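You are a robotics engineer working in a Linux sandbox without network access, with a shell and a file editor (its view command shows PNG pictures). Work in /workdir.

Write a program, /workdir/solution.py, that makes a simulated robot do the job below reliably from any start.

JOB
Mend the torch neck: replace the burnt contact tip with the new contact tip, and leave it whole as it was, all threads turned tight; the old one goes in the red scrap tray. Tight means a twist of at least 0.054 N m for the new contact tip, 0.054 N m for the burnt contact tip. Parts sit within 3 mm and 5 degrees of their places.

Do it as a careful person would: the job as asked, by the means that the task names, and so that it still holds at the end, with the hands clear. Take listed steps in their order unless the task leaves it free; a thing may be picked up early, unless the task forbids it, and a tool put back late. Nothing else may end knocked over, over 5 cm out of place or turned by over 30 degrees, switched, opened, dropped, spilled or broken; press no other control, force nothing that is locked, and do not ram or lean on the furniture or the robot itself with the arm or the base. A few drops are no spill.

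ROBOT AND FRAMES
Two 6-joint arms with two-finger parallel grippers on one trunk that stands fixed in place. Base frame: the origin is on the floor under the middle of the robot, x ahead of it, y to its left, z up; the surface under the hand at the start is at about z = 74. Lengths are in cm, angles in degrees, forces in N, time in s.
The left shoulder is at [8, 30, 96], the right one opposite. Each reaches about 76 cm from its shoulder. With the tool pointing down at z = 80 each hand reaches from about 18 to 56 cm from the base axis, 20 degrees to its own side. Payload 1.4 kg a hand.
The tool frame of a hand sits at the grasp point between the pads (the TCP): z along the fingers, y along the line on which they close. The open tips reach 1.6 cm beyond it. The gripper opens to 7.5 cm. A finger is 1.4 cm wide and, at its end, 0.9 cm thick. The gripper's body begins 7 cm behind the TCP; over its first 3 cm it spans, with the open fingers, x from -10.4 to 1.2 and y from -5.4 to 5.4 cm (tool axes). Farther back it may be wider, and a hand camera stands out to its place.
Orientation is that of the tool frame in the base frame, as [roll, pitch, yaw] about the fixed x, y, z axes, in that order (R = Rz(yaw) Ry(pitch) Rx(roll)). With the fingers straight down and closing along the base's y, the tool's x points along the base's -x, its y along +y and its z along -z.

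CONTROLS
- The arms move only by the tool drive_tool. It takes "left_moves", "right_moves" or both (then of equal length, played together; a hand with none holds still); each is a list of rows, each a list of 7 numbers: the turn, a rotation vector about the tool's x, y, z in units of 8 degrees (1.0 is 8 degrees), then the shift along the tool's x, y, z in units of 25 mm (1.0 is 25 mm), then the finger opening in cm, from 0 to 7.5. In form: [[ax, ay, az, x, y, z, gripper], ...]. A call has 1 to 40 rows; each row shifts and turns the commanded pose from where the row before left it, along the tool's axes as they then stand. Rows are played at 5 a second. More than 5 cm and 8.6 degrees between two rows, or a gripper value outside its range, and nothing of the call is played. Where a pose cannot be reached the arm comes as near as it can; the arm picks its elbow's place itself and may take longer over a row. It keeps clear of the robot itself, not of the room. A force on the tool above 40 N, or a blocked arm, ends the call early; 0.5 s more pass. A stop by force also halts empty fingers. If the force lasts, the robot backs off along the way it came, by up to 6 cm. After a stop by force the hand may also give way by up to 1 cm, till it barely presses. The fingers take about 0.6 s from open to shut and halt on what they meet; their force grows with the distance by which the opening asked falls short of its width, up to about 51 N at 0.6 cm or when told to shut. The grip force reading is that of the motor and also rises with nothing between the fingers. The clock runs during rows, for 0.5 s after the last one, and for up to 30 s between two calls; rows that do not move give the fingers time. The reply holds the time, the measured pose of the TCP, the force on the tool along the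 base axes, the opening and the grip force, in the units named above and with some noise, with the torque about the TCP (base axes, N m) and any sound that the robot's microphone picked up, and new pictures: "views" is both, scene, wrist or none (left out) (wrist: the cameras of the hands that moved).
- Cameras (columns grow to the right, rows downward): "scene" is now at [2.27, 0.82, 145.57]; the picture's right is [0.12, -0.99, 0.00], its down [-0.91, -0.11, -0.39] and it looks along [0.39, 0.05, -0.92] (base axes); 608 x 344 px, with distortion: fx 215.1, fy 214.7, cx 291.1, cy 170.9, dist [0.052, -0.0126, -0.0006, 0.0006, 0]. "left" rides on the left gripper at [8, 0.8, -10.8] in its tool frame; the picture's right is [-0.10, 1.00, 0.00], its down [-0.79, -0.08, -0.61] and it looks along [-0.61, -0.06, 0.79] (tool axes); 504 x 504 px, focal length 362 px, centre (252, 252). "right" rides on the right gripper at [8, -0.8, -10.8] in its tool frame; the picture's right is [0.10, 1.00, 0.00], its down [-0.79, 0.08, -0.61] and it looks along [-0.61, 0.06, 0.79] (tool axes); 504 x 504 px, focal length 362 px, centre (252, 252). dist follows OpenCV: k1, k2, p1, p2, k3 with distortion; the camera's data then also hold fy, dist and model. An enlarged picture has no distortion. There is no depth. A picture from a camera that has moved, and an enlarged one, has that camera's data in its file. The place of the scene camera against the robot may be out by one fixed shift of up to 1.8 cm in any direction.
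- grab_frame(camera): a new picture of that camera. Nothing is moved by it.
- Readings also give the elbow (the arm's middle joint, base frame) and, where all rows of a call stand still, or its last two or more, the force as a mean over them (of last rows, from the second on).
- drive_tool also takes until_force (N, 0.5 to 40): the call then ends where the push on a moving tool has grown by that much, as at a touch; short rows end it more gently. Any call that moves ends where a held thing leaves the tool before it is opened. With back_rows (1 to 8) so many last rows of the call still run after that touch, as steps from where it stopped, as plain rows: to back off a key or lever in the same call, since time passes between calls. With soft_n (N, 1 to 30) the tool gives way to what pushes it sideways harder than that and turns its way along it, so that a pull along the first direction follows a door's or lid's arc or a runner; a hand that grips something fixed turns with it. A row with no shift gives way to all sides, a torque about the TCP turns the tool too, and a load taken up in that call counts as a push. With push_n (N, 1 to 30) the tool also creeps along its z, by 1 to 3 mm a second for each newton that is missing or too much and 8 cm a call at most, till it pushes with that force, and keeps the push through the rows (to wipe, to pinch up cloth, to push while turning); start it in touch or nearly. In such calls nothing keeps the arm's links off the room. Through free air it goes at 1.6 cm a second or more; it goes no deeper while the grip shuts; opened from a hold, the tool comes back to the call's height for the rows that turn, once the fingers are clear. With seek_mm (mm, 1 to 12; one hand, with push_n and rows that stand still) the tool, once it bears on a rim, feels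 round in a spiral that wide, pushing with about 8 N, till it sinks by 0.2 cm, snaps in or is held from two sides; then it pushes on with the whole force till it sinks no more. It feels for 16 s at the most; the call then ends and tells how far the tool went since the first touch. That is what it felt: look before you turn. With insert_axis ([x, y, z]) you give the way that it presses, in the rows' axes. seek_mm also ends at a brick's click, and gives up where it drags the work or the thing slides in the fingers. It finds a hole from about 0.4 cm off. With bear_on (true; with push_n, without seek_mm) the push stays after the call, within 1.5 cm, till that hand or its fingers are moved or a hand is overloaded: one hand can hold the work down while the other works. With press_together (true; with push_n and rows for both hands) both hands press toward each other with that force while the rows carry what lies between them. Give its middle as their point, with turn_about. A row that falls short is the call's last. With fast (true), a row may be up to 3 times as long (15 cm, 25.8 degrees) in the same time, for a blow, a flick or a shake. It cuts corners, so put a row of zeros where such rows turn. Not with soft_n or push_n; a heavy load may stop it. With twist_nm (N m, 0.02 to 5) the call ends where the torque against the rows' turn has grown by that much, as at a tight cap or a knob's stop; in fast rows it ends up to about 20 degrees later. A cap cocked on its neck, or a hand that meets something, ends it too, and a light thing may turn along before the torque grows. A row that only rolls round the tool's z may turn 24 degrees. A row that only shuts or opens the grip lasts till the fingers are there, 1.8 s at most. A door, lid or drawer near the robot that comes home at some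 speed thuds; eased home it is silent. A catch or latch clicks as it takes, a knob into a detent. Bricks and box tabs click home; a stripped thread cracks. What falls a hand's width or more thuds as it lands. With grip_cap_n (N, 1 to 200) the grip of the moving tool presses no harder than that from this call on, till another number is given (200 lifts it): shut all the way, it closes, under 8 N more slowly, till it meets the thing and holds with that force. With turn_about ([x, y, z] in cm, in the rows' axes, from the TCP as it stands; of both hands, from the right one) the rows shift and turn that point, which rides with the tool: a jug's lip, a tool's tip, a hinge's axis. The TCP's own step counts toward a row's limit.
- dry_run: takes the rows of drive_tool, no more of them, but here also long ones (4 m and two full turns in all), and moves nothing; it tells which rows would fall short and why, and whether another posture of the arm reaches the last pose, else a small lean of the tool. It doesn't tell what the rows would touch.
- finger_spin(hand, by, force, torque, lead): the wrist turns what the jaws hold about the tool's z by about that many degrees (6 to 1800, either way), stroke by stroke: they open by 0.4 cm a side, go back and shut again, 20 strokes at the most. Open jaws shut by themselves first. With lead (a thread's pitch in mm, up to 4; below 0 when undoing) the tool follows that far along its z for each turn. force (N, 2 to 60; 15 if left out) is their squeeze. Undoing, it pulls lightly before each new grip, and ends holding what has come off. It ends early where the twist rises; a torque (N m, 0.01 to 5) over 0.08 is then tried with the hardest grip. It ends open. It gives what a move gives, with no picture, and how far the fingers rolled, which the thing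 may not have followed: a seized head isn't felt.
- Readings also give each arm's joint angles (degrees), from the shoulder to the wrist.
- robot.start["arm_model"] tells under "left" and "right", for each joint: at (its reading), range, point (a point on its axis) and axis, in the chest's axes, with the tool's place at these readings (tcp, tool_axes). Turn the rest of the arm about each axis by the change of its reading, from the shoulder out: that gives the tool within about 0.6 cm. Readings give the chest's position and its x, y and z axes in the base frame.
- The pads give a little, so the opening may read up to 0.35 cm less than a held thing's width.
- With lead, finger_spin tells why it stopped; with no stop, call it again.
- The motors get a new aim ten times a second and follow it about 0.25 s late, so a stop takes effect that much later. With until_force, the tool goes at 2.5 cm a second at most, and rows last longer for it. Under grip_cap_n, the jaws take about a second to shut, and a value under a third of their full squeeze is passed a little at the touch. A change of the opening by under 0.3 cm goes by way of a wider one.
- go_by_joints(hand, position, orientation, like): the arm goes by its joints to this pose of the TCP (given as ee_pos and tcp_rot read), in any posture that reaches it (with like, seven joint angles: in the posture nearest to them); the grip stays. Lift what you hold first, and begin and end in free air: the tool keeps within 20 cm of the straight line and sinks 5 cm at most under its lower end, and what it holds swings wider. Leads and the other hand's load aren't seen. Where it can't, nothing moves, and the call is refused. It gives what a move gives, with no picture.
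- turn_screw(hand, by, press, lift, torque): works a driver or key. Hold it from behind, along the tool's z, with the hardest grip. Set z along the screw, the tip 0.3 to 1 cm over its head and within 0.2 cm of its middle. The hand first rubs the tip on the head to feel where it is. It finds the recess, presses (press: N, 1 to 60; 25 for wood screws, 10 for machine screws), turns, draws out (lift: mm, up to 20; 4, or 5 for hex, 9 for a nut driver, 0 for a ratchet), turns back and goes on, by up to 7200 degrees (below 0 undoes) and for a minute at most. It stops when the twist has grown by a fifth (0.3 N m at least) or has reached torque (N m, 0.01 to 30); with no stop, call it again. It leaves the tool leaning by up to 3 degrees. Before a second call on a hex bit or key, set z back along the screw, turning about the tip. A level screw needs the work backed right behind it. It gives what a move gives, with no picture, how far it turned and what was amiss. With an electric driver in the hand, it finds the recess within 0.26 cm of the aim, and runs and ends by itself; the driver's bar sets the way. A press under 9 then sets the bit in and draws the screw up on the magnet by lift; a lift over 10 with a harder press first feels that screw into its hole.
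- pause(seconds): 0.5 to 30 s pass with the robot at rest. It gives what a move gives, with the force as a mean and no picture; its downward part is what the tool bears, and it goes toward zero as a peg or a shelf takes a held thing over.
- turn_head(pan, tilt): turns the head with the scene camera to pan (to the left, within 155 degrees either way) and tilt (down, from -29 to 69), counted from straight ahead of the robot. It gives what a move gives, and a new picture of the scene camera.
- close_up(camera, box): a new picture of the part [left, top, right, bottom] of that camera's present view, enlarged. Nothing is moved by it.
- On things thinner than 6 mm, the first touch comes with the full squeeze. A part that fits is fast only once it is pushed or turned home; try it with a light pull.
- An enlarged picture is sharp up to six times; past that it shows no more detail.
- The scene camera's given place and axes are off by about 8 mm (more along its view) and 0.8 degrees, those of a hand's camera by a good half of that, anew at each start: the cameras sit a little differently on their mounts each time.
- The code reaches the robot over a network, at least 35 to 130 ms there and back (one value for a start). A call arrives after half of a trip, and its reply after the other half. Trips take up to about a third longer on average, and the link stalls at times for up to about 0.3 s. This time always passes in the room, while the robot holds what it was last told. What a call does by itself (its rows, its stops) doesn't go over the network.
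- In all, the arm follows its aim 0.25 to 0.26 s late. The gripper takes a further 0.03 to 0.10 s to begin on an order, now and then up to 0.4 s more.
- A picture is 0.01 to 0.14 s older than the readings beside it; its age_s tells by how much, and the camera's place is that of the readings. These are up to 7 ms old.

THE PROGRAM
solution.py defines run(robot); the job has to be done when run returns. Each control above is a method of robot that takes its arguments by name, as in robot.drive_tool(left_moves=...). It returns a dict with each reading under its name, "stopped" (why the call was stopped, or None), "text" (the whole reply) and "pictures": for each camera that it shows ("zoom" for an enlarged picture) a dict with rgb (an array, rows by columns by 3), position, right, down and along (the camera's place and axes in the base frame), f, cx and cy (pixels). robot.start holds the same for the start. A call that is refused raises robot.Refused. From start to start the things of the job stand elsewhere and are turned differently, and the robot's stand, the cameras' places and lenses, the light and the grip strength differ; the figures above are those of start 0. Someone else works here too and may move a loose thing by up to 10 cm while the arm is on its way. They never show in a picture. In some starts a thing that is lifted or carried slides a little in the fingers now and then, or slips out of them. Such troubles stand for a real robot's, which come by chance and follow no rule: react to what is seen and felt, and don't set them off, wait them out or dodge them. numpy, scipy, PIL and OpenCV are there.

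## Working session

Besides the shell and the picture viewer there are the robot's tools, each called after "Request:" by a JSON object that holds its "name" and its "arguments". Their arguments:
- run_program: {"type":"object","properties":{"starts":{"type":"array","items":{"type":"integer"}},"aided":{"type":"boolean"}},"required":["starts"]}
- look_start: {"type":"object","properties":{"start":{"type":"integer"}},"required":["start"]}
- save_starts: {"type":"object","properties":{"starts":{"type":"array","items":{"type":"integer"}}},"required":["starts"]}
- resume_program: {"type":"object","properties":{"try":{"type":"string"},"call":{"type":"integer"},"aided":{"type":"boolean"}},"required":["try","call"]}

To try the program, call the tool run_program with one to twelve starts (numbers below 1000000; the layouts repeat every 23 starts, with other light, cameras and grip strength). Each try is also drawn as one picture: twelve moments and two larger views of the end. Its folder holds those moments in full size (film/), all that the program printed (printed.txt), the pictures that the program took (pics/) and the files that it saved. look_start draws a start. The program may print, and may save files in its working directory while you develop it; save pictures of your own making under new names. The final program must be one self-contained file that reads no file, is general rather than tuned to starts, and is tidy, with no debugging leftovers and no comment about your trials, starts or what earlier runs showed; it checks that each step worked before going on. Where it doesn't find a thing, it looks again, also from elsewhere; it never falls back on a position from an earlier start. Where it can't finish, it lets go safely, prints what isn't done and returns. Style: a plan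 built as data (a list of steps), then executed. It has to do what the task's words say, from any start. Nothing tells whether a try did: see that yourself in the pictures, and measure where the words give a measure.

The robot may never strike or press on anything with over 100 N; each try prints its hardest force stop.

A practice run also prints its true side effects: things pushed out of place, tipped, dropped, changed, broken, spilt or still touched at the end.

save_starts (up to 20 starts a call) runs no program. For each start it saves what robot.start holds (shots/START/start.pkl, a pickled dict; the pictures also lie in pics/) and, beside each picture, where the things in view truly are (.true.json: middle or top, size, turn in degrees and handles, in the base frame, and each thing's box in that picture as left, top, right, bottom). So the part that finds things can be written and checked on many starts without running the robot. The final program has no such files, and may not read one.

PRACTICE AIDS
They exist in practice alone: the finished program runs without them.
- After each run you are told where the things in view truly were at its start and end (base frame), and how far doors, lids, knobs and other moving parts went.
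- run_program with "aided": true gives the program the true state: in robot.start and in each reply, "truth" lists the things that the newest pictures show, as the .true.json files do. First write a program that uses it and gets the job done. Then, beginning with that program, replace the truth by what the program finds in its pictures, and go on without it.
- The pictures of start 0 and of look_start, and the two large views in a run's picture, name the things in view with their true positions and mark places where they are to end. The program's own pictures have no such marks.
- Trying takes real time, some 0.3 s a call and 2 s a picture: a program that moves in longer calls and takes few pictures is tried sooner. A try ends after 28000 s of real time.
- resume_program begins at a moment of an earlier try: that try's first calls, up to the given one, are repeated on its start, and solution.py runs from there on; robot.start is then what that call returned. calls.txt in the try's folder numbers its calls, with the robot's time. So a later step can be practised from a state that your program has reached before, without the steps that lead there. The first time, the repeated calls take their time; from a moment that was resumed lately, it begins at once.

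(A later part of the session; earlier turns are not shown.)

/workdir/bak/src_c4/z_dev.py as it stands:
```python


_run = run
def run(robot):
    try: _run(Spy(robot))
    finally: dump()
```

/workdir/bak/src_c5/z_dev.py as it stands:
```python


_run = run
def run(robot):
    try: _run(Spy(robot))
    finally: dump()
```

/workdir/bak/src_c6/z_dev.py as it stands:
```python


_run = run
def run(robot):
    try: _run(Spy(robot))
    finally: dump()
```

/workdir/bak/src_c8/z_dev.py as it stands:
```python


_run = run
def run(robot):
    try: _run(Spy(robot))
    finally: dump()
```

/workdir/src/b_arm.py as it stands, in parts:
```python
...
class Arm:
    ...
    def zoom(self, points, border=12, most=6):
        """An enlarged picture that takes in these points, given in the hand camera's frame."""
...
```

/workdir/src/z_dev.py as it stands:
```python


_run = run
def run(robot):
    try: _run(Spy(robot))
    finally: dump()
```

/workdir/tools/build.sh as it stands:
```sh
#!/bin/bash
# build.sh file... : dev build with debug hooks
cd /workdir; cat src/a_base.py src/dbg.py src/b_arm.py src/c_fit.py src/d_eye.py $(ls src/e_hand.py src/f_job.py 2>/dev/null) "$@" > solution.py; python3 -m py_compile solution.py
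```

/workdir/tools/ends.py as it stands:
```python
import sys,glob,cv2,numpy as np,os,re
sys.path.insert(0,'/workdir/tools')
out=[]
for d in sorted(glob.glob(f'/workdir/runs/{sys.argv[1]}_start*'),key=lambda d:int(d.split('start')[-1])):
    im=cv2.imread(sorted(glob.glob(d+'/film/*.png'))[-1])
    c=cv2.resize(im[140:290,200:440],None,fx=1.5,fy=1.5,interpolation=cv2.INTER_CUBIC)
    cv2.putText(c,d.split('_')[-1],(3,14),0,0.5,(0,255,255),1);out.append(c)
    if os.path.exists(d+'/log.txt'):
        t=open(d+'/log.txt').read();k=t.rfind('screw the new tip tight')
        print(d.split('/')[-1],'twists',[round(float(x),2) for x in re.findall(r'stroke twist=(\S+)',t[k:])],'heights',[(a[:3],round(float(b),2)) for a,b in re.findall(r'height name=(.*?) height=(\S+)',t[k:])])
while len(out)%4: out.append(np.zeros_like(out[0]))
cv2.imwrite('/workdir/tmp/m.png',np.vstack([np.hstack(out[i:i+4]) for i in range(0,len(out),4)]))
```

View /workdir/tmp/m.png

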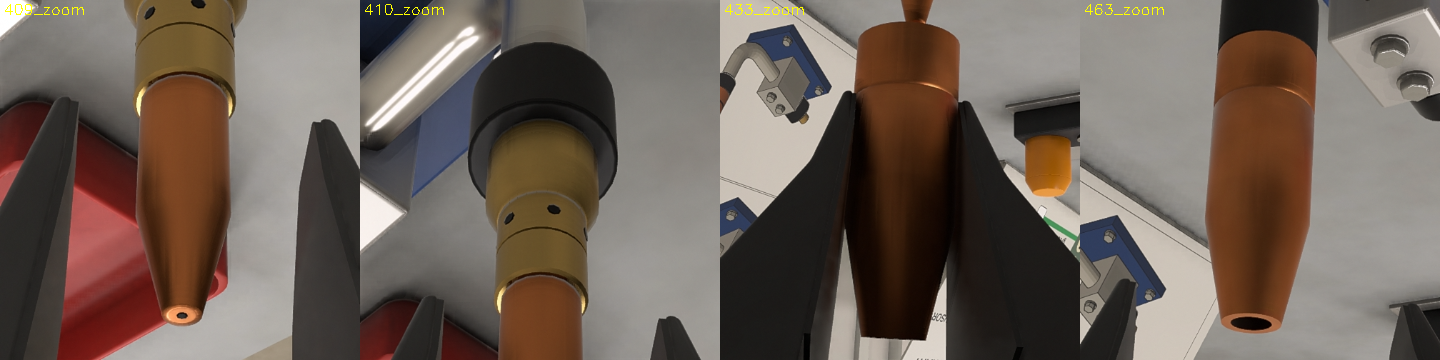

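View /workdir/runs/042_start226/film.png

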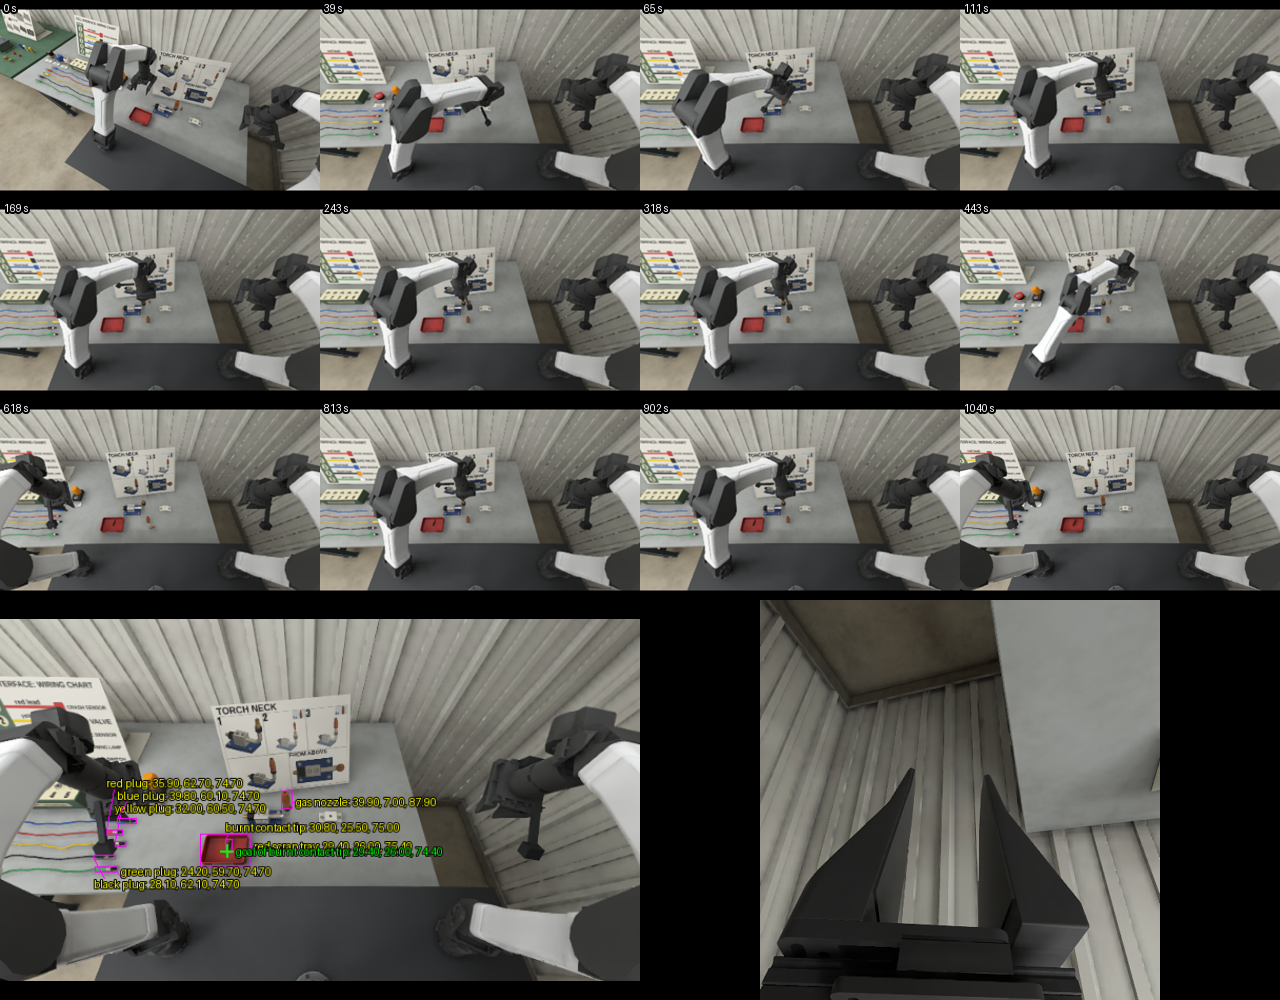

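```bash
cd /workdir; md5sum solution.py
```

```text
ff5b10288e93ac9262eb388b25f0ac58  solution.py
```

Request:
{"name": "run_program", "arguments": {"starts": [236,237,238,239,240,241,242,243,244,245,246,247]}}

```text
start 236: the program ran to its end; ended at 792 s after 408 calls; force stops 0; side effects: none; picture: runs/043_start236/film.png
truly, at the start (base frame, cm): new contact tip middle [49.4, -21.4, 76.1], turned 2.0 degrees; gas nozzle middle [44.9, -13.0, 87.9], turned -90.0 degrees; red scrap tray top [34.4, 6.0, 74.4], turned 90.0 degrees; yellow plug middle [37.0, 40.5, 74.7], turned 0.0 degrees; blue plug middle [44.8, 40.1, 74.7], turned 0.0 degrees; red plug middle [40.9, 42.7, 74.7], turned 0.0 degrees; black plug middle [33.1, 42.1, 74.7], turned 0.0 degrees; green plug middle [29.2, 39.7, 74.7], turned 0.0 degrees; red scrap tray middle [34.4, 6.0, 75.4], turned -90.0 degrees; leaflet middle [74.3, -3.8, 87.3], turned -74.0 degrees
truly, at the end (base frame, cm): new contact tip middle [44.9, -13.0, 88.9], turned 76.0 degrees; gas nozzle middle [44.9, -13.2, 87.9], turned -93.0 degrees; red scrap tray top [34.4, 6.0, 74.4], turned 90.0 degrees; green plug middle [29.2, 39.7, 74.7], turned 0.0 degrees; black plug middle [33.1, 42.1, 74.7], turned 0.0 degrees; yellow plug middle [37.0, 40.5, 74.7], turned 0.0 degrees; red plug middle [40.9, 42.7, 74.7], turned 0.0 degrees; blue plug middle [44.8, 40.1, 74.7], turned 0.0 degrees; red scrap tray middle [34.4, 6.0, 75.4], turned -90.0 degrees
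Done: the new tip is tight, the nozzle is on, and the burnt tip is in the scrap tray.

start 237: the program ran to its end; ended at 822 s after 402 calls; force stops 0; side effects: none; picture: runs/043_start237/film.png
truly, at the start (base frame, cm): new contact tip middle [50.1, -2.1, 76.1], turned -72.0 degrees; gas nozzle middle [39.9, -3.0, 87.9], turned -90.0 degrees; red scrap tray top [29.4, 16.0, 74.4], turned 90.0 degrees; red scrap tray middle [29.4, 16.0, 75.4], turned -90.0 degrees; blue plug middle [39.8, 50.1, 74.7], turned 0.0 degrees; yellow plug middle [32.0, 50.5, 74.7], turned 0.0 degrees; red plug middle [35.9, 52.7, 74.7], turned 0.0 degrees; leaflet middle [63.2, -3.0, 87.3], turned -89.0 degrees
truly, at the end (base frame, cm): new contact tip middle [39.9, -3.0, 88.9], turned -18.0 degrees; gas nozzle middle [39.9, -3.0, 87.9], turned -91.0 degrees; burnt contact tip middle [29.9, 16.4, 76.5], turned -16.0 degrees; red scrap tray top [29.4, 16.0, 74.4], turned 90.0 degrees; yellow plug middle [32.0, 50.5, 74.7], turned 0.0 degrees; green plug middle [24.2, 49.7, 74.7], turned 0.0 degrees; black plug middle [28.1, 52.1, 74.7], turned 0.0 degrees; blue plug middle [39.8, 50.1, 74.7], turned 0.0 degrees; red plug middle [35.9, 52.7, 74.7], turned 0.0 degrees; red scrap tray middle [29.4, 16.0, 75.4], turned -90.0 degrees
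Done: the new tip is tight, the nozzle is on, and the burnt tip is in the scrap tray.

start 238: the program ran to its end; ended at 860 s after 458 calls; force stops 0; side effects: none; picture: runs/043_start238/film.png
truly, at the start (base frame, cm): new contact tip middle [38.5, -1.2, 76.1], turned 35.0 degrees; gas nozzle middle [39.9, 2.0, 87.9], turned -90.0 degrees; red scrap tray top [29.4, 21.0, 74.4], turned 90.0 degrees; red scrap tray middle [29.4, 21.0, 75.4], turned -90.0 degrees; leaflet middle [67.0, 3.0, 87.3], turned -71.0 degrees
truly, at the end (base frame, cm): new contact tip middle [39.9, 2.0, 88.9], turned 67.0 degrees; gas nozzle middle [39.9, 2.0, 87.9], turned -90.0 degrees; burnt contact tip middle [31.1, 20.2, 75.0], turned 67.0 degrees; red scrap tray top [29.4, 21.0, 74.4], turned 90.0 degrees; yellow plug middle [32.0, 55.5, 74.7], turned 0.0 degrees; green plug middle [24.2, 54.7, 74.7], turned 0.0 degrees; black plug middle [28.1, 57.1, 74.7], turned 0.0 degrees; blue plug middle [39.8, 55.1, 74.7], turned 0.0 degrees; red plug middle [35.9, 57.7, 74.7], turned 0.0 degrees; red scrap tray middle [29.4, 21.0, 75.4], turned -90.0 degrees
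Done: the new tip is tight, the nozzle is on, and the burnt tip is in the scrap tray.

start 239: the program ran to its end; ended at 828 s after 427 calls; force stops 0; side effects: none; picture: runs/043_start239/film.png
truly, at the start (base frame, cm): gas nozzle middle [44.9, -3.0, 87.9], turned -90.0 degrees; red scrap tray top [34.4, 16.0, 74.4], turned 90.0 degrees; red scrap tray middle [34.4, 16.0, 75.4], turned -90.0 degrees; yellow plug middle [37.0, 50.5, 74.7], turned 0.0 degrees; blue plug middle [44.8, 50.1, 74.7], turned 0.0 degrees; green plug middle [29.2, 49.7, 74.7], turned 0.0 degrees; red plug middle [40.9, 52.7, 74.7], turned 0.0 degrees; black plug middle [33.1, 52.1, 74.7], turned 0.0 degrees; leaflet middle [73.2, -12.7, 87.3], turned -96.0 degrees
truly, at the end (base frame, cm): new contact tip middle [44.9, -3.0, 88.9], turned 107.0 degrees; gas nozzle middle [44.9, -3.0, 87.9], turned -90.0 degrees; red scrap tray top [34.4, 16.0, 74.4], turned 90.0 degrees; green plug middle [29.2, 49.7, 74.7], turned 0.0 degrees; black plug middle [33.1, 52.1, 74.7], turned 0.0 degrees; yellow plug middle [37.0, 50.5, 74.7], turned 0.0 degrees; red plug middle [40.9, 52.7, 74.7], turned 0.0 degrees; blue plug middle [44.8, 50.1, 74.7], turned 0.0 degrees; red scrap tray middle [34.4, 16.0, 75.4], turned -90.0 degrees
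Done: the new tip is tight, the nozzle is on, and the burnt tip is in the scrap tray.

start 240: the program ran to its end; ended at 1393 s after 798 calls; force stops 0; side effects: none; picture: runs/043_start240/film.png
truly, at the start (base frame, cm): new contact tip middle [40.4, -13.8, 76.1], turned -81.0 degrees; gas nozzle middle [43.8, -12.7, 87.9], turned -135.0 degrees; red scrap tray top [49.8, 8.2, 74.4], turned 45.0 degrees; leaflet middle [61.4, -24.8, 87.3], turned -119.0 degrees; red scrap tray middle [49.8, 8.2, 75.4], turned -135.0 degrees; green plug middle [69.9, 35.6, 74.7], turned -45.0 degrees; black plug middle [74.4, 34.6, 74.7], turned -45.0 degrees; yellow plug middle [76.0, 30.7, 74.7], turned -45.0 degrees; red plug middle [80.3, 29.5, 74.7], turned -45.0 degrees; blue plug middle [81.2, 24.9, 74.7], turned -45.0 degrees
truly, at the end (base frame, cm): new contact tip middle [43.8, -12.7, 88.9], turned 176.0 degrees; gas nozzle middle [43.7, -12.7, 87.9], turned -156.0 degrees; burnt contact tip middle [49.3, 8.1, 75.0], turned -49.0 degrees; red scrap tray top [49.8, 8.2, 74.4], turned 45.0 degrees; leaflet middle [61.4, -24.8, 87.3], turned -119.0 degrees; red scrap tray middle [49.8, 8.2, 75.4], turned -135.0 degrees
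Trouble: there is no way to grip the new tip where it is
Trouble: a place is out of the right arm's reach
Trouble: the new tip has to be gripped anew
Trouble: the nozzle is not home
Trouble: the nozzle is not home
Trouble: the nozzle does not snap on
Trouble: the nozzle does not snap on
Trouble: the nozzle does not snap on
Trouble: the nozzle has to be gripped anew
Done: the new tip is tight, the nozzle is on, and the burnt tip is in the scrap tray.

start 241: the program ran to its end; ended at 811 s after 413 calls; force stops 0; side effects: none; picture: runs/043_start241/film.png
truly, at the start (base frame, cm): new contact tip middle [29.6, -0.5, 76.1], turned -91.0 degrees; gas nozzle middle [34.9, 7.0, 87.9], turned -90.0 degrees; red scrap tray top [24.4, 26.0, 74.4], turned 90.0 degrees; red scrap tray middle [24.4, 26.0, 75.4], turned -90.0 degrees; leaflet middle [65.6, 14.1, 87.3], turned -92.0 degrees; green plug middle [19.2, 59.7, 74.7], turned 0.0 degrees; black plug middle [23.1, 62.1, 74.7], turned 0.0 degrees
truly, at the end (base frame, cm): new contact tip middle [34.9, 7.0, 88.9], turned -14.0 degrees; gas nozzle middle [34.9, 7.0, 87.9], turned -150.0 degrees; burnt contact tip middle [23.8, 26.9, 75.0], turned 165.0 degrees; red scrap tray top [24.4, 26.0, 74.4], turned 90.0 degrees; red scrap tray middle [24.4, 26.0, 75.4], turned -90.0 degrees; yellow plug middle [27.0, 60.5, 74.7], turned 0.0 degrees; blue plug middle [34.8, 60.1, 74.7], turned 0.0 degrees; green plug middle [19.2, 59.7, 74.7], turned 0.0 degrees; red plug middle [30.9, 62.7, 74.7], turned 0.0 degrees; black plug middle [23.1, 62.1, 74.7], turned 0.0 degrees
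Done: the new tip is tight, the nozzle is on, and the burnt tip is in the scrap tray.

start 242: the program ran to its end; ended at 798 s after 404 calls; force stops 0; side effects: none; picture: runs/043_start242/film.png
truly, at the start (base frame, cm): gas nozzle middle [39.9, -3.0, 87.9], turned -90.0 degrees; red scrap tray top [30.1, -12.9, 74.4], turned -14.0 degrees; red scrap tray middle [30.1, -12.9, 75.4], turned 166.0 degrees; blue plug middle [39.8, 50.1, 74.7], turned 0.0 degrees; yellow plug middle [32.0, 50.5, 74.7], turned 0.0 degrees; red plug middle [35.9, 52.7, 74.7], turned 0.0 degrees; black plug middle [28.1, 52.1, 74.7], turned 0.0 degrees; green plug middle [24.2, 49.7, 74.7], turned 0.0 degrees; leaflet middle [65.5, -4.0, 87.3], turned -69.0 degrees
truly, at the end (base frame, cm): new contact tip middle [39.9, -3.0, 88.9], turned -33.0 degrees; gas nozzle middle [39.9, -3.0, 87.9], turned -93.0 degrees; red scrap tray top [30.1, -12.9, 74.4], turned -14.0 degrees; yellow plug middle [32.0, 50.5, 74.7], turned 0.0 degrees; green plug middle [24.2, 49.7, 74.7], turned 0.0 degrees; black plug middle [28.1, 52.1, 74.7], turned 0.0 degrees; blue plug middle [39.8, 50.1, 74.7], turned 0.0 degrees; red plug middle [35.9, 52.7, 74.7], turned 0.0 degrees; red scrap tray middle [30.1, -12.9, 75.4], turned 166.0 degrees
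Done: the new tip is tight, the nozzle is on, and the burnt tip is in the scrap tray.

start 243: the program ran to its end; ended at 818 s after 416 calls; force stops 0; side effects: none; picture: runs/043_start243/film.png
truly, at the start (base frame, cm): new contact tip middle [34.3, -21.8, 76.1], turned -3.0 degrees; gas nozzle middle [39.9, -8.0, 87.9], turned -90.0 degrees; red scrap tray top [29.4, 11.0, 74.4], turned 90.0 degrees; blue plug middle [39.8, 45.1, 74.7], turned 0.0 degrees; yellow plug middle [32.0, 45.5, 74.7], turned 0.0 degrees; red plug middle [35.9, 47.7, 74.7], turned 0.0 degrees; black plug middle [28.1, 47.1, 74.7], turned 0.0 degrees; red scrap tray middle [29.4, 11.0, 75.4], turned -90.0 degrees; green plug middle [24.2, 44.7, 74.7], turned 0.0 degrees; leaflet middle [73.9, -1.3, 87.3], turned -97.0 degrees
truly, at the end (base frame, cm): new contact tip middle [39.9, -8.0, 88.9], turned 76.0 degrees; gas nozzle middle [39.9, -8.0, 87.9], turned -90.0 degrees; burnt contact tip middle [30.0, 11.9, 76.5], turned -2.0 degrees; red scrap tray top [29.4, 11.0, 74.4], turned 90.0 degrees; yellow plug middle [32.0, 45.5, 74.7], turned 0.0 degrees; green plug middle [24.2, 44.7, 74.7], turned 0.0 degrees; black plug middle [28.1, 47.1, 74.7], turned 0.0 degrees; red plug middle [35.9, 47.7, 74.7], turned 0.0 degrees; blue plug middle [39.8, 45.1, 74.7], turned 0.0 degrees; red scrap tray middle [29.4, 11.0, 75.4], turned -90.0 degrees
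Done: the new tip is tight, the nozzle is on, and the burnt tip is in the scrap tray.

start 244: the program ran to its end; ended at 805 s after 395 calls; force stops 0; side effects: none; picture: runs/043_start244/film.png
truly, at the start (base frame, cm): new contact tip middle [38.1, -5.4, 76.1], turned -173.0 degrees; gas nozzle middle [39.9, 2.0, 87.9], turned -90.0 degrees; red scrap tray top [30.6, 4.4, 74.4], turned -84.0 degrees; blue plug middle [39.8, 55.1, 74.7], turned 0.0 degrees; yellow plug middle [32.0, 55.5, 74.7], turned 0.0 degrees; red scrap tray middle [30.6, 4.4, 75.4], turned 96.0 degrees; red plug middle [35.9, 57.7, 74.7], turned 0.0 degrees; leaflet middle [65.9, -5.8, 87.3], turned -92.0 degrees
truly, at the end (base frame, cm): new contact tip middle [39.9, 2.0, 88.9], turned -86.0 degrees; gas nozzle middle [39.9, 2.0, 87.9], turned -89.0 degrees; burnt contact tip middle [30.6, 4.1, 76.5], turned -69.0 degrees; red scrap tray top [30.6, 4.4, 74.4], turned -84.0 degrees; yellow plug middle [32.0, 55.5, 74.7], turned 0.0 degrees; green plug middle [24.2, 54.7, 74.7], turned 0.0 degrees; black plug middle [28.1, 57.1, 74.7], turned 0.0 degrees; blue plug middle [39.8, 55.1, 74.7], turned 0.0 degrees; red plug middle [35.9, 57.7, 74.7], turned 0.0 degrees; red scrap tray middle [30.6, 4.4, 75.4], turned 96.0 degrees
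Done: the new tip is tight, the nozzle is on, and the burnt tip is in the scrap tray.

start 245: the program ran to its end; ended at 850 s after 435 calls; force stops 0; side effects: none; picture: runs/043_start245/film.png
truly, at the start (base frame, cm): new contact tip middle [43.5, -17.8, 76.1], turned -87.0 degrees; gas nozzle middle [44.9, -13.0, 87.9], turned -90.0 degrees; red scrap tray top [34.4, 6.0, 74.4], turned 90.0 degrees; yellow plug middle [37.0, 40.5, 74.7], turned 0.0 degrees; blue plug middle [44.8, 40.1, 74.7], turned 0.0 degrees; red plug middle [40.9, 42.7, 74.7], turned 0.0 degrees; black plug middle [33.1, 42.1, 74.7], turned 0.0 degrees; green plug middle [29.2, 39.7, 74.7], turned 0.0 degrees; red scrap tray middle [34.4, 6.0, 75.4], turned -90.0 degrees; leaflet middle [64.1, -1.1, 87.3], turned -94.0 degrees
truly, at the end (base frame, cm): new contact tip middle [44.9, -13.0, 88.9], turned -62.0 degrees; gas nozzle middle [44.8, -13.0, 87.9], turned -157.0 degrees; burnt contact tip middle [34.8, 6.3, 76.5], turned -120.0 degrees; red scrap tray top [34.4, 6.0, 74.4], turned 90.0 degrees; green plug middle [29.2, 39.7, 74.7], turned 0.0 degrees; black plug middle [33.1, 42.1, 74.7], turned 0.0 degrees; yellow plug middle [37.0, 40.5, 74.7], turned 0.0 degrees; red plug middle [40.9, 42.7, 74.7], turned 0.0 degrees; blue plug middle [44.8, 40.1, 74.7], turned 0.0 degrees; red scrap tray middle [34.4, 6.0, 75.4], turned -90.0 degrees
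Trouble: the right arm stopped: stopped in row 14 (right hand): the held thing left the tool; the commanded pose is now the measured one
Done: the new tip is tight, the nozzle is on, and the burnt tip is in the scrap tray.

start 246: the program ran to its end; ended at 1003 s after 538 calls; force stops 0; side effects: none; picture: runs/043_start246/film.png
truly, at the start (base frame, cm): new contact tip middle [37.4, -17.4, 76.1], turned -164.0 degrees; gas nozzle middle [36.7, -12.7, 87.9], turned -135.0 degrees; red scrap tray top [42.7, 8.2, 74.4], turned 45.0 degrees; leaflet middle [54.5, -41.0, 87.3], turned -129.0 degrees; red scrap tray middle [42.7, 8.2, 75.4], turned -135.0 degrees; green plug middle [62.9, 35.6, 74.7], turned -45.0 degrees; black plug middle [67.3, 34.6, 74.7], turned -45.0 degrees; yellow plug middle [68.9, 30.7, 74.7], turned -45.0 degrees; red plug middle [73.3, 29.5, 74.7], turned -45.0 degrees; blue plug middle [74.2, 24.9, 74.7], turned -45.0 degrees
truly, at the end (base frame, cm): new contact tip middle [36.7, -12.7, 88.9], turned -130.0 degrees; gas nozzle middle [36.7, -12.7, 87.9], turned -51.0 degrees; burnt contact tip middle [43.9, 9.3, 76.5], turned -168.0 degrees; red scrap tray top [42.7, 8.2, 74.4], turned 45.0 degrees; leaflet middle [54.5, -41.0, 87.3], turned -129.0 degrees; green plug middle [62.9, 35.6, 74.7], turned -45.0 degrees; red scrap tray middle [42.7, 8.2, 75.4], turned -135.0 degrees; black plug middle [67.3, 34.6, 74.7], turned -45.0 degrees
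Trouble: the right arm stopped: stopped in row 14 (right hand): the held thing left the tool; the commanded pose is now the measured one
Trouble: there is no way to grip the nozzle where it is
Trouble: a place is out of the left arm's reach
Trouble: the nozzle has to be gripped anew
Done: the new tip is tight, the nozzle is on, and the burnt tip is in the scrap tray.

start 247: the program ran to its end; ended at 869 s after 438 calls; force stops 0; side effects: none; picture: runs/043_start247/film.png
truly, at the start (base frame, cm): gas nozzle middle [39.9, 7.0, 87.9], turned -90.0 degrees; red scrap tray top [29.4, 26.0, 74.4], turned 90.0 degrees; red scrap tray middle [29.4, 26.0, 75.4], turned -90.0 degrees; leaflet middle [63.3, -6.3, 87.3], turned -76.0 degrees
truly, at the end (base frame, cm): new contact tip middle [39.9, 7.0, 88.9], turned 93.0 degrees; gas nozzle middle [39.9, 7.0, 87.9], turned -89.0 degrees; burnt contact tip middle [31.1, 25.6, 75.0], turned -100.0 degrees; red scrap tray top [29.4, 26.0, 74.4], turned 90.0 degrees; red scrap tray middle [29.4, 26.0, 75.4], turned -90.0 degrees; green plug middle [24.2, 59.7, 74.7], turned 0.0 degrees; yellow plug middle [32.0, 60.5, 74.7], turned 0.0 degrees; blue plug middle [39.8, 60.1, 74.7], turned 0.0 degrees; red plug middle [35.9, 62.7, 74.7], turned 0.0 degrees
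Done: the new tip is tight, the nozzle is on, and the burnt tip is in the scrap tray.
```

```bash
cd /workdir; python3 tools/ends.py 043; cp tmp/m.png tmp/m1.png; python3 - <<'E'
import cv2,numpy as np,glob,os
ims=[]
for s in range(236,248):
    f=sorted(glob.glob(f'runs/043_start{s}/pics/*zoom.png'))[-1]
    im=cv2.resize(cv2.imread(f),(300,300),interpolation=cv2.INTER_AREA);cv2.putText(im,f'{s} '+os.path.basename(f),(3,14),0,0.5,(0,255,255),1);ims.append(im)
cv2.imwrite('tmp/m.png',np.vstack([np.hstack(ims[:6]),np.hstack(ims[6:])]))
E
ls runs/043_start240/pics | grep png | tail -75 | tr '\n' ' '
```

```text
389_left.png 390_zoom.png 392_left.png 393_zoom.png 395_left.png 396_zoom.png 399_left.png 400_zoom.png 403_zoom.png 405_zoom.png 408_zoom.png 414_zoom.png 418_zoom.png 419_zoom.png 423_zoom.png 424_zoom.png 432_zoom.png 433_zoom.png 450_zoom.png 451_zoom.png 455_zoom.png 598_zoom.png 599_zoom.png 605_zoom.png 608_left.png 609_zoom.png 612_zoom.png 614_zoom.png 619_zoom.png 622_zoom.png 623_zoom.png 628_zoom.png 629_zoom.png 633_zoom.png 634_zoom.png 658_zoom.png 662_zoom.png 665_left.png 666_zoom.png 669_zoom.png 671_zoom.png 686_zoom.png 690_zoom.png 693_left.png 694_zoom.png 697_zoom.png 699_zoom.png 714_zoom.png 717_zoom.png 718_zoom.png 723_zoom.png 724_zoom.png 750_zoom.png 753_zoom.png 754_zoom.png 757_zoom.png 758_zoom.png 762_zoom.png 763_zoom.png 789_zoom.png 791_zoom.png 801_zoom.png 802_zoom.png 804_left.png 805_zoom.png 809_right.png 810_zoom.png 814_zoom.png 816_zoom.png 821_zoom.png 824_zoom.png 825_zoom.png 831_zoom.png 832_zoom.png 855_zoom.png 
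```

View /workdir/tmp/m1.png

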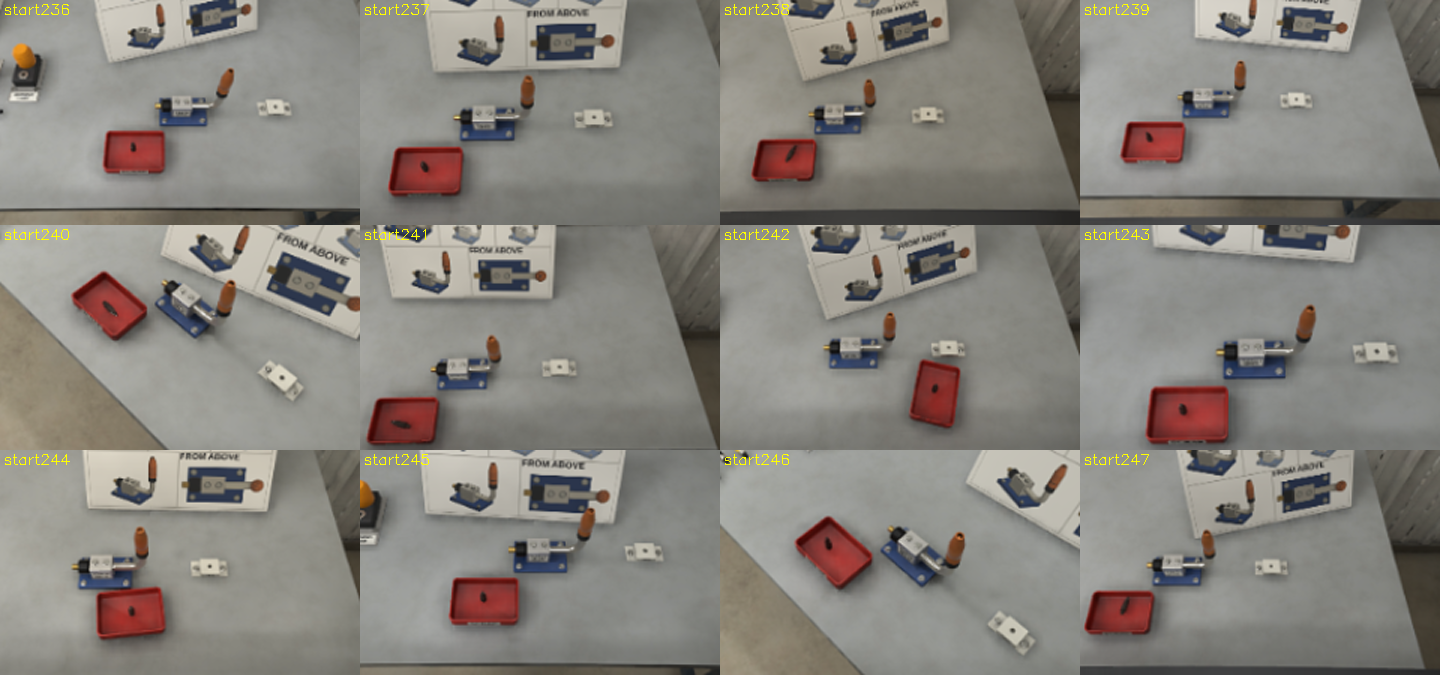

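View /workdir/tmp/m.png

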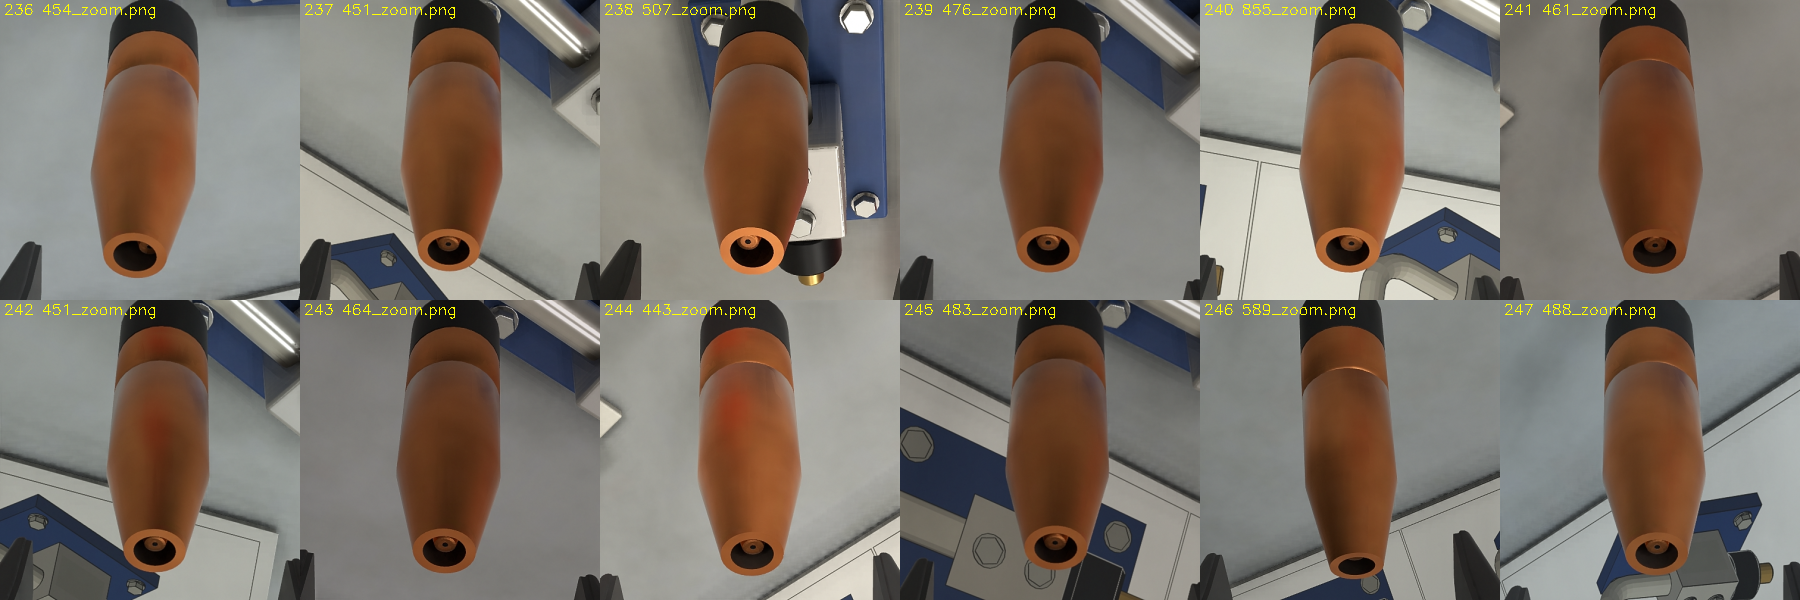

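```bash
cd /workdir; bash tools/build.sh src/z_dev.py; grep -h "TRUE gas nozzle" runs/041_*/log.txt | grep "87\.9\]" | awk '{print $8,$9}' | sort | uniq -c; for f in runs/04[01]_*/log.txt; do echo -n "$f "; grep "TRUE gas" $f | tail -1 | cut -c1-80 | tr '\n' ' '; grep "sight NOZZLE" $f | tail -1 | cut -c1-100; done
```

```text
     10 tilt 0
      3 tilt 1
      1 tilt 2
      1 tilt 3
runs/040_start200/log.txt #501   TRUE gas nozzle [36.7, -12.6, 87.9] tilt 1 yaw -143.0 #509 t935 sight NOZZLE q0.92 s0.91 room [ 37.76 -12.75  84.42] [-0.5  0.2] tool [ 0.61 -0.07 11.31] 
runs/040_start201/log.txt #661   TRUE gas nozzle [39.9, 7.0, 87.9] tilt 1 yaw -160.0 #669 t1236 sight NOZZLE q0.90 s0.91 room [39.26  6.33 84.45] [0.7 0. ] tool [ 0.52 -0.17 10.95] [-13
runs/040_start203/log.txt #459   TRUE gas nozzle [39.9, 7.0, 87.9] tilt 1 yaw -26.0 #467 t872 sight NOZZLE q0.92 s0.93 room [41.11  7.75 84.32] [-0.1 -1.1] tool [ 1.06 -0.41 10.98] [-2
runs/040_start205/log.txt #515   TRUE gas nozzle [43.7, -12.7, 87.9] tilt 3 yaw -7.0 #523 t962 sight NOZZLE q0.96 s0.90 room [ 44.35 -10.89  84.34] [-2.  -0.8] tool [ 1.51  0.26 10.68] 
runs/040_start206/log.txt #78   TRUE gas nozzle [20.0, -6.4, 5.8] tilt 90 yaw -117.0 #592 t1208 sight NOZZLE q0.19 s0.38 room [40.14 -0.68 81.23] [4.  0.9] tool [-2.77 -0.15 15.41] [-18
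runs/040_start207/log.txt #726   TRUE gas nozzle [44.7, -8.0, 88.9] tilt 3 yaw -123.0 #712 t1305 sight NOZZLE q0.77 s0.87 room [44.32 -7.72 87.63] [ 1.  -1.2] tool [ 2.6  -0.01  1.09] [-
runs/040_start211/log.txt #463   TRUE gas nozzle [48.0, 1.3, 88.0] tilt 1 yaw 162.0 #471 t870 sight NOZZLE q0.93 s0.95 room [48.42 -1.5  84.44] [ 0.1 -0.8] tool [ 0.9  -0.01 11.11] [-2
runs/040_start218/log.txt #404   TRUE gas nozzle [34.9, 7.0, 87.9] tilt 0 yaw -10.0 #412 t816 sight NOZZLE q0.92 s0.92 room [33.62  8.25 84.39] [-0.3  0.2] tool [ 0.17  0.   10.99] [-1
runs/041_start200/log.txt #442   TRUE gas nozzle [36.7, -12.6, 87.9] tilt 1 yaw -112.0 #450 t867 sight NOZZLE q0.92 s0.90 room [ 37.76 -12.74  84.4 ] [-0.3  0.5] tool [ 0.4   0.03 11.15] 
runs/041_start201/log.txt #504   TRUE gas nozzle [39.8, 7.1, 87.9] tilt 3 yaw -178.0 #512 t942 sight NOZZLE q0.92 s0.89 room [39.28  6.37 84.39] [-2.  1.] tool [ 0.54 -0.29 10.89] [-21.
runs/041_start203/log.txt #422   TRUE gas nozzle [39.9, 7.0, 87.9] tilt 0 yaw -102.0 #430 t845 sight NOZZLE q0.91 s0.94 room [41.11  7.59 84.37] [ 0.2 -0. ] tool [ 0.9   0.02 11.28] [-2
runs/041_start205/log.txt #514   TRUE gas nozzle [43.7, -12.7, 87.9] tilt 1 yaw -33.0 #522 t956 sight NOZZLE q0.92 s0.90 room [ 44.39 -10.8   84.36] [-0.3 -0.3] tool [ 2.06  0.24 11.1 ] 
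runs/041_start207/log.txt #489   TRUE gas nozzle [44.9, -8.0, 87.9] tilt 0 yaw 15.0 #497 t933 sight NOZZLE q0.87 s0.92 room [44.41 -8.1  84.39] [-0.  -0.2] tool [ 1.14 -0.18 11.13] [-2
runs/041_start208/log.txt #445   TRUE gas nozzle [44.9, -3.1, 87.9] tilt 2 yaw -160.0 #453 t892 sight NOZZLE q0.95 s0.86 room [45.22 -3.94 84.4 ] [-0.1 -1.8] tool [ 1.11 -0.07 11.13] [-2
runs/041_start211/log.txt #459   TRUE gas nozzle [48.0, 1.3, 87.9] tilt 1 yaw -120.0 #466 t868 sight NOZZLE q0.92 s0.95 room [48.51 -1.54 84.39] [ 0.1 -0.8] tool [ 1.02 -0.02 11.09] [-2
runs/041_start218/log.txt #407   TRUE gas nozzle [34.9, 7.0, 87.8] tilt 0 yaw 96.0 #415 t832 sight NOZZLE q0.91 s0.94 room [33.58  8.22 84.39] [0.1 0. ] tool [ 0.68  0.01 11.24] [-22.
```

Request:
{"name": "run_program", "arguments": {"starts": [236,240], "aided": true}}

```text
start 236: the program ran to its end; ended at 792 s after 405 calls; force stops 0; side effects: none; picture: runs/044_start236/film.png
truly, at the start (base frame, cm): new contact tip middle [49.4, -21.4, 76.1], turned 2.0 degrees; gas nozzle middle [44.9, -13.0, 87.9], turned -90.0 degrees; red scrap tray top [34.4, 6.0, 74.4], turned 90.0 degrees; yellow plug middle [37.0, 40.5, 74.7], turned 0.0 degrees; blue plug middle [44.8, 40.1, 74.7], turned 0.0 degrees; red plug middle [40.9, 42.7, 74.7], turned 0.0 degrees; black plug middle [33.1, 42.1, 74.7], turned 0.0 degrees; green plug middle [29.2, 39.7, 74.7], turned 0.0 degrees; red scrap tray middle [34.4, 6.0, 75.4], turned -90.0 degrees; leaflet middle [74.3, -3.8, 87.3], turned -74.0 degrees
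truly, at the end (base frame, cm): new contact tip middle [44.9, -13.0, 88.9], turned 77.0 degrees; gas nozzle middle [44.9, -13.0, 87.9], turned -96.0 degrees; red scrap tray top [34.4, 6.0, 74.4], turned 90.0 degrees; green plug middle [29.2, 39.7, 74.7], turned 0.0 degrees; black plug middle [33.1, 42.1, 74.7], turned 0.0 degrees; yellow plug middle [37.0, 40.5, 74.7], turned 0.0 degrees; red plug middle [40.9, 42.7, 74.7], turned 0.0 degrees; blue plug middle [44.8, 40.1, 74.7], turned 0.0 degrees; red scrap tray middle [34.4, 6.0, 75.4], turned -90.0 degrees
Done: the new tip is tight, the nozzle is on, and the burnt tip is in the scrap tray.

start 240: the program ran to its end; ended at 861 s after 428 calls; force stops 0; side effects: none; picture: runs/044_start240/film.png
truly, at the start (base frame, cm): new contact tip middle [40.4, -13.8, 76.1], turned -81.0 degrees; gas nozzle middle [43.8, -12.7, 87.9], turned -135.0 degrees; red scrap tray top [49.8, 8.2, 74.4], turned 45.0 degrees; leaflet middle [61.4, -24.8, 87.3], turned -119.0 degrees; red scrap tray middle [49.8, 8.2, 75.4], turned -135.0 degrees; green plug middle [69.9, 35.6, 74.7], turned -45.0 degrees; black plug middle [74.4, 34.6, 74.7], turned -45.0 degrees; yellow plug middle [76.0, 30.7, 74.7], turned -45.0 degrees; red plug middle [80.3, 29.5, 74.7], turned -45.0 degrees; blue plug middle [81.2, 24.9, 74.7], turned -45.0 degrees
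truly, at the end (base frame, cm): new contact tip middle [43.8, -12.7, 88.9], turned -45.0 degrees; gas nozzle middle [43.7, -12.7, 87.9], turned -135.0 degrees; burnt contact tip middle [49.7, 7.9, 75.0], turned -49.0 degrees; red scrap tray top [49.8, 8.2, 74.4], turned 45.0 degrees; leaflet middle [61.4, -24.8, 87.3], turned -119.0 degrees; red scrap tray middle [49.8, 8.2, 75.4], turned -135.0 degrees
Trouble: there is no way to grip the new tip where it is
Done: the new tip is tight, the nozzle is on, and the burnt tip is in the scrap tray.
```

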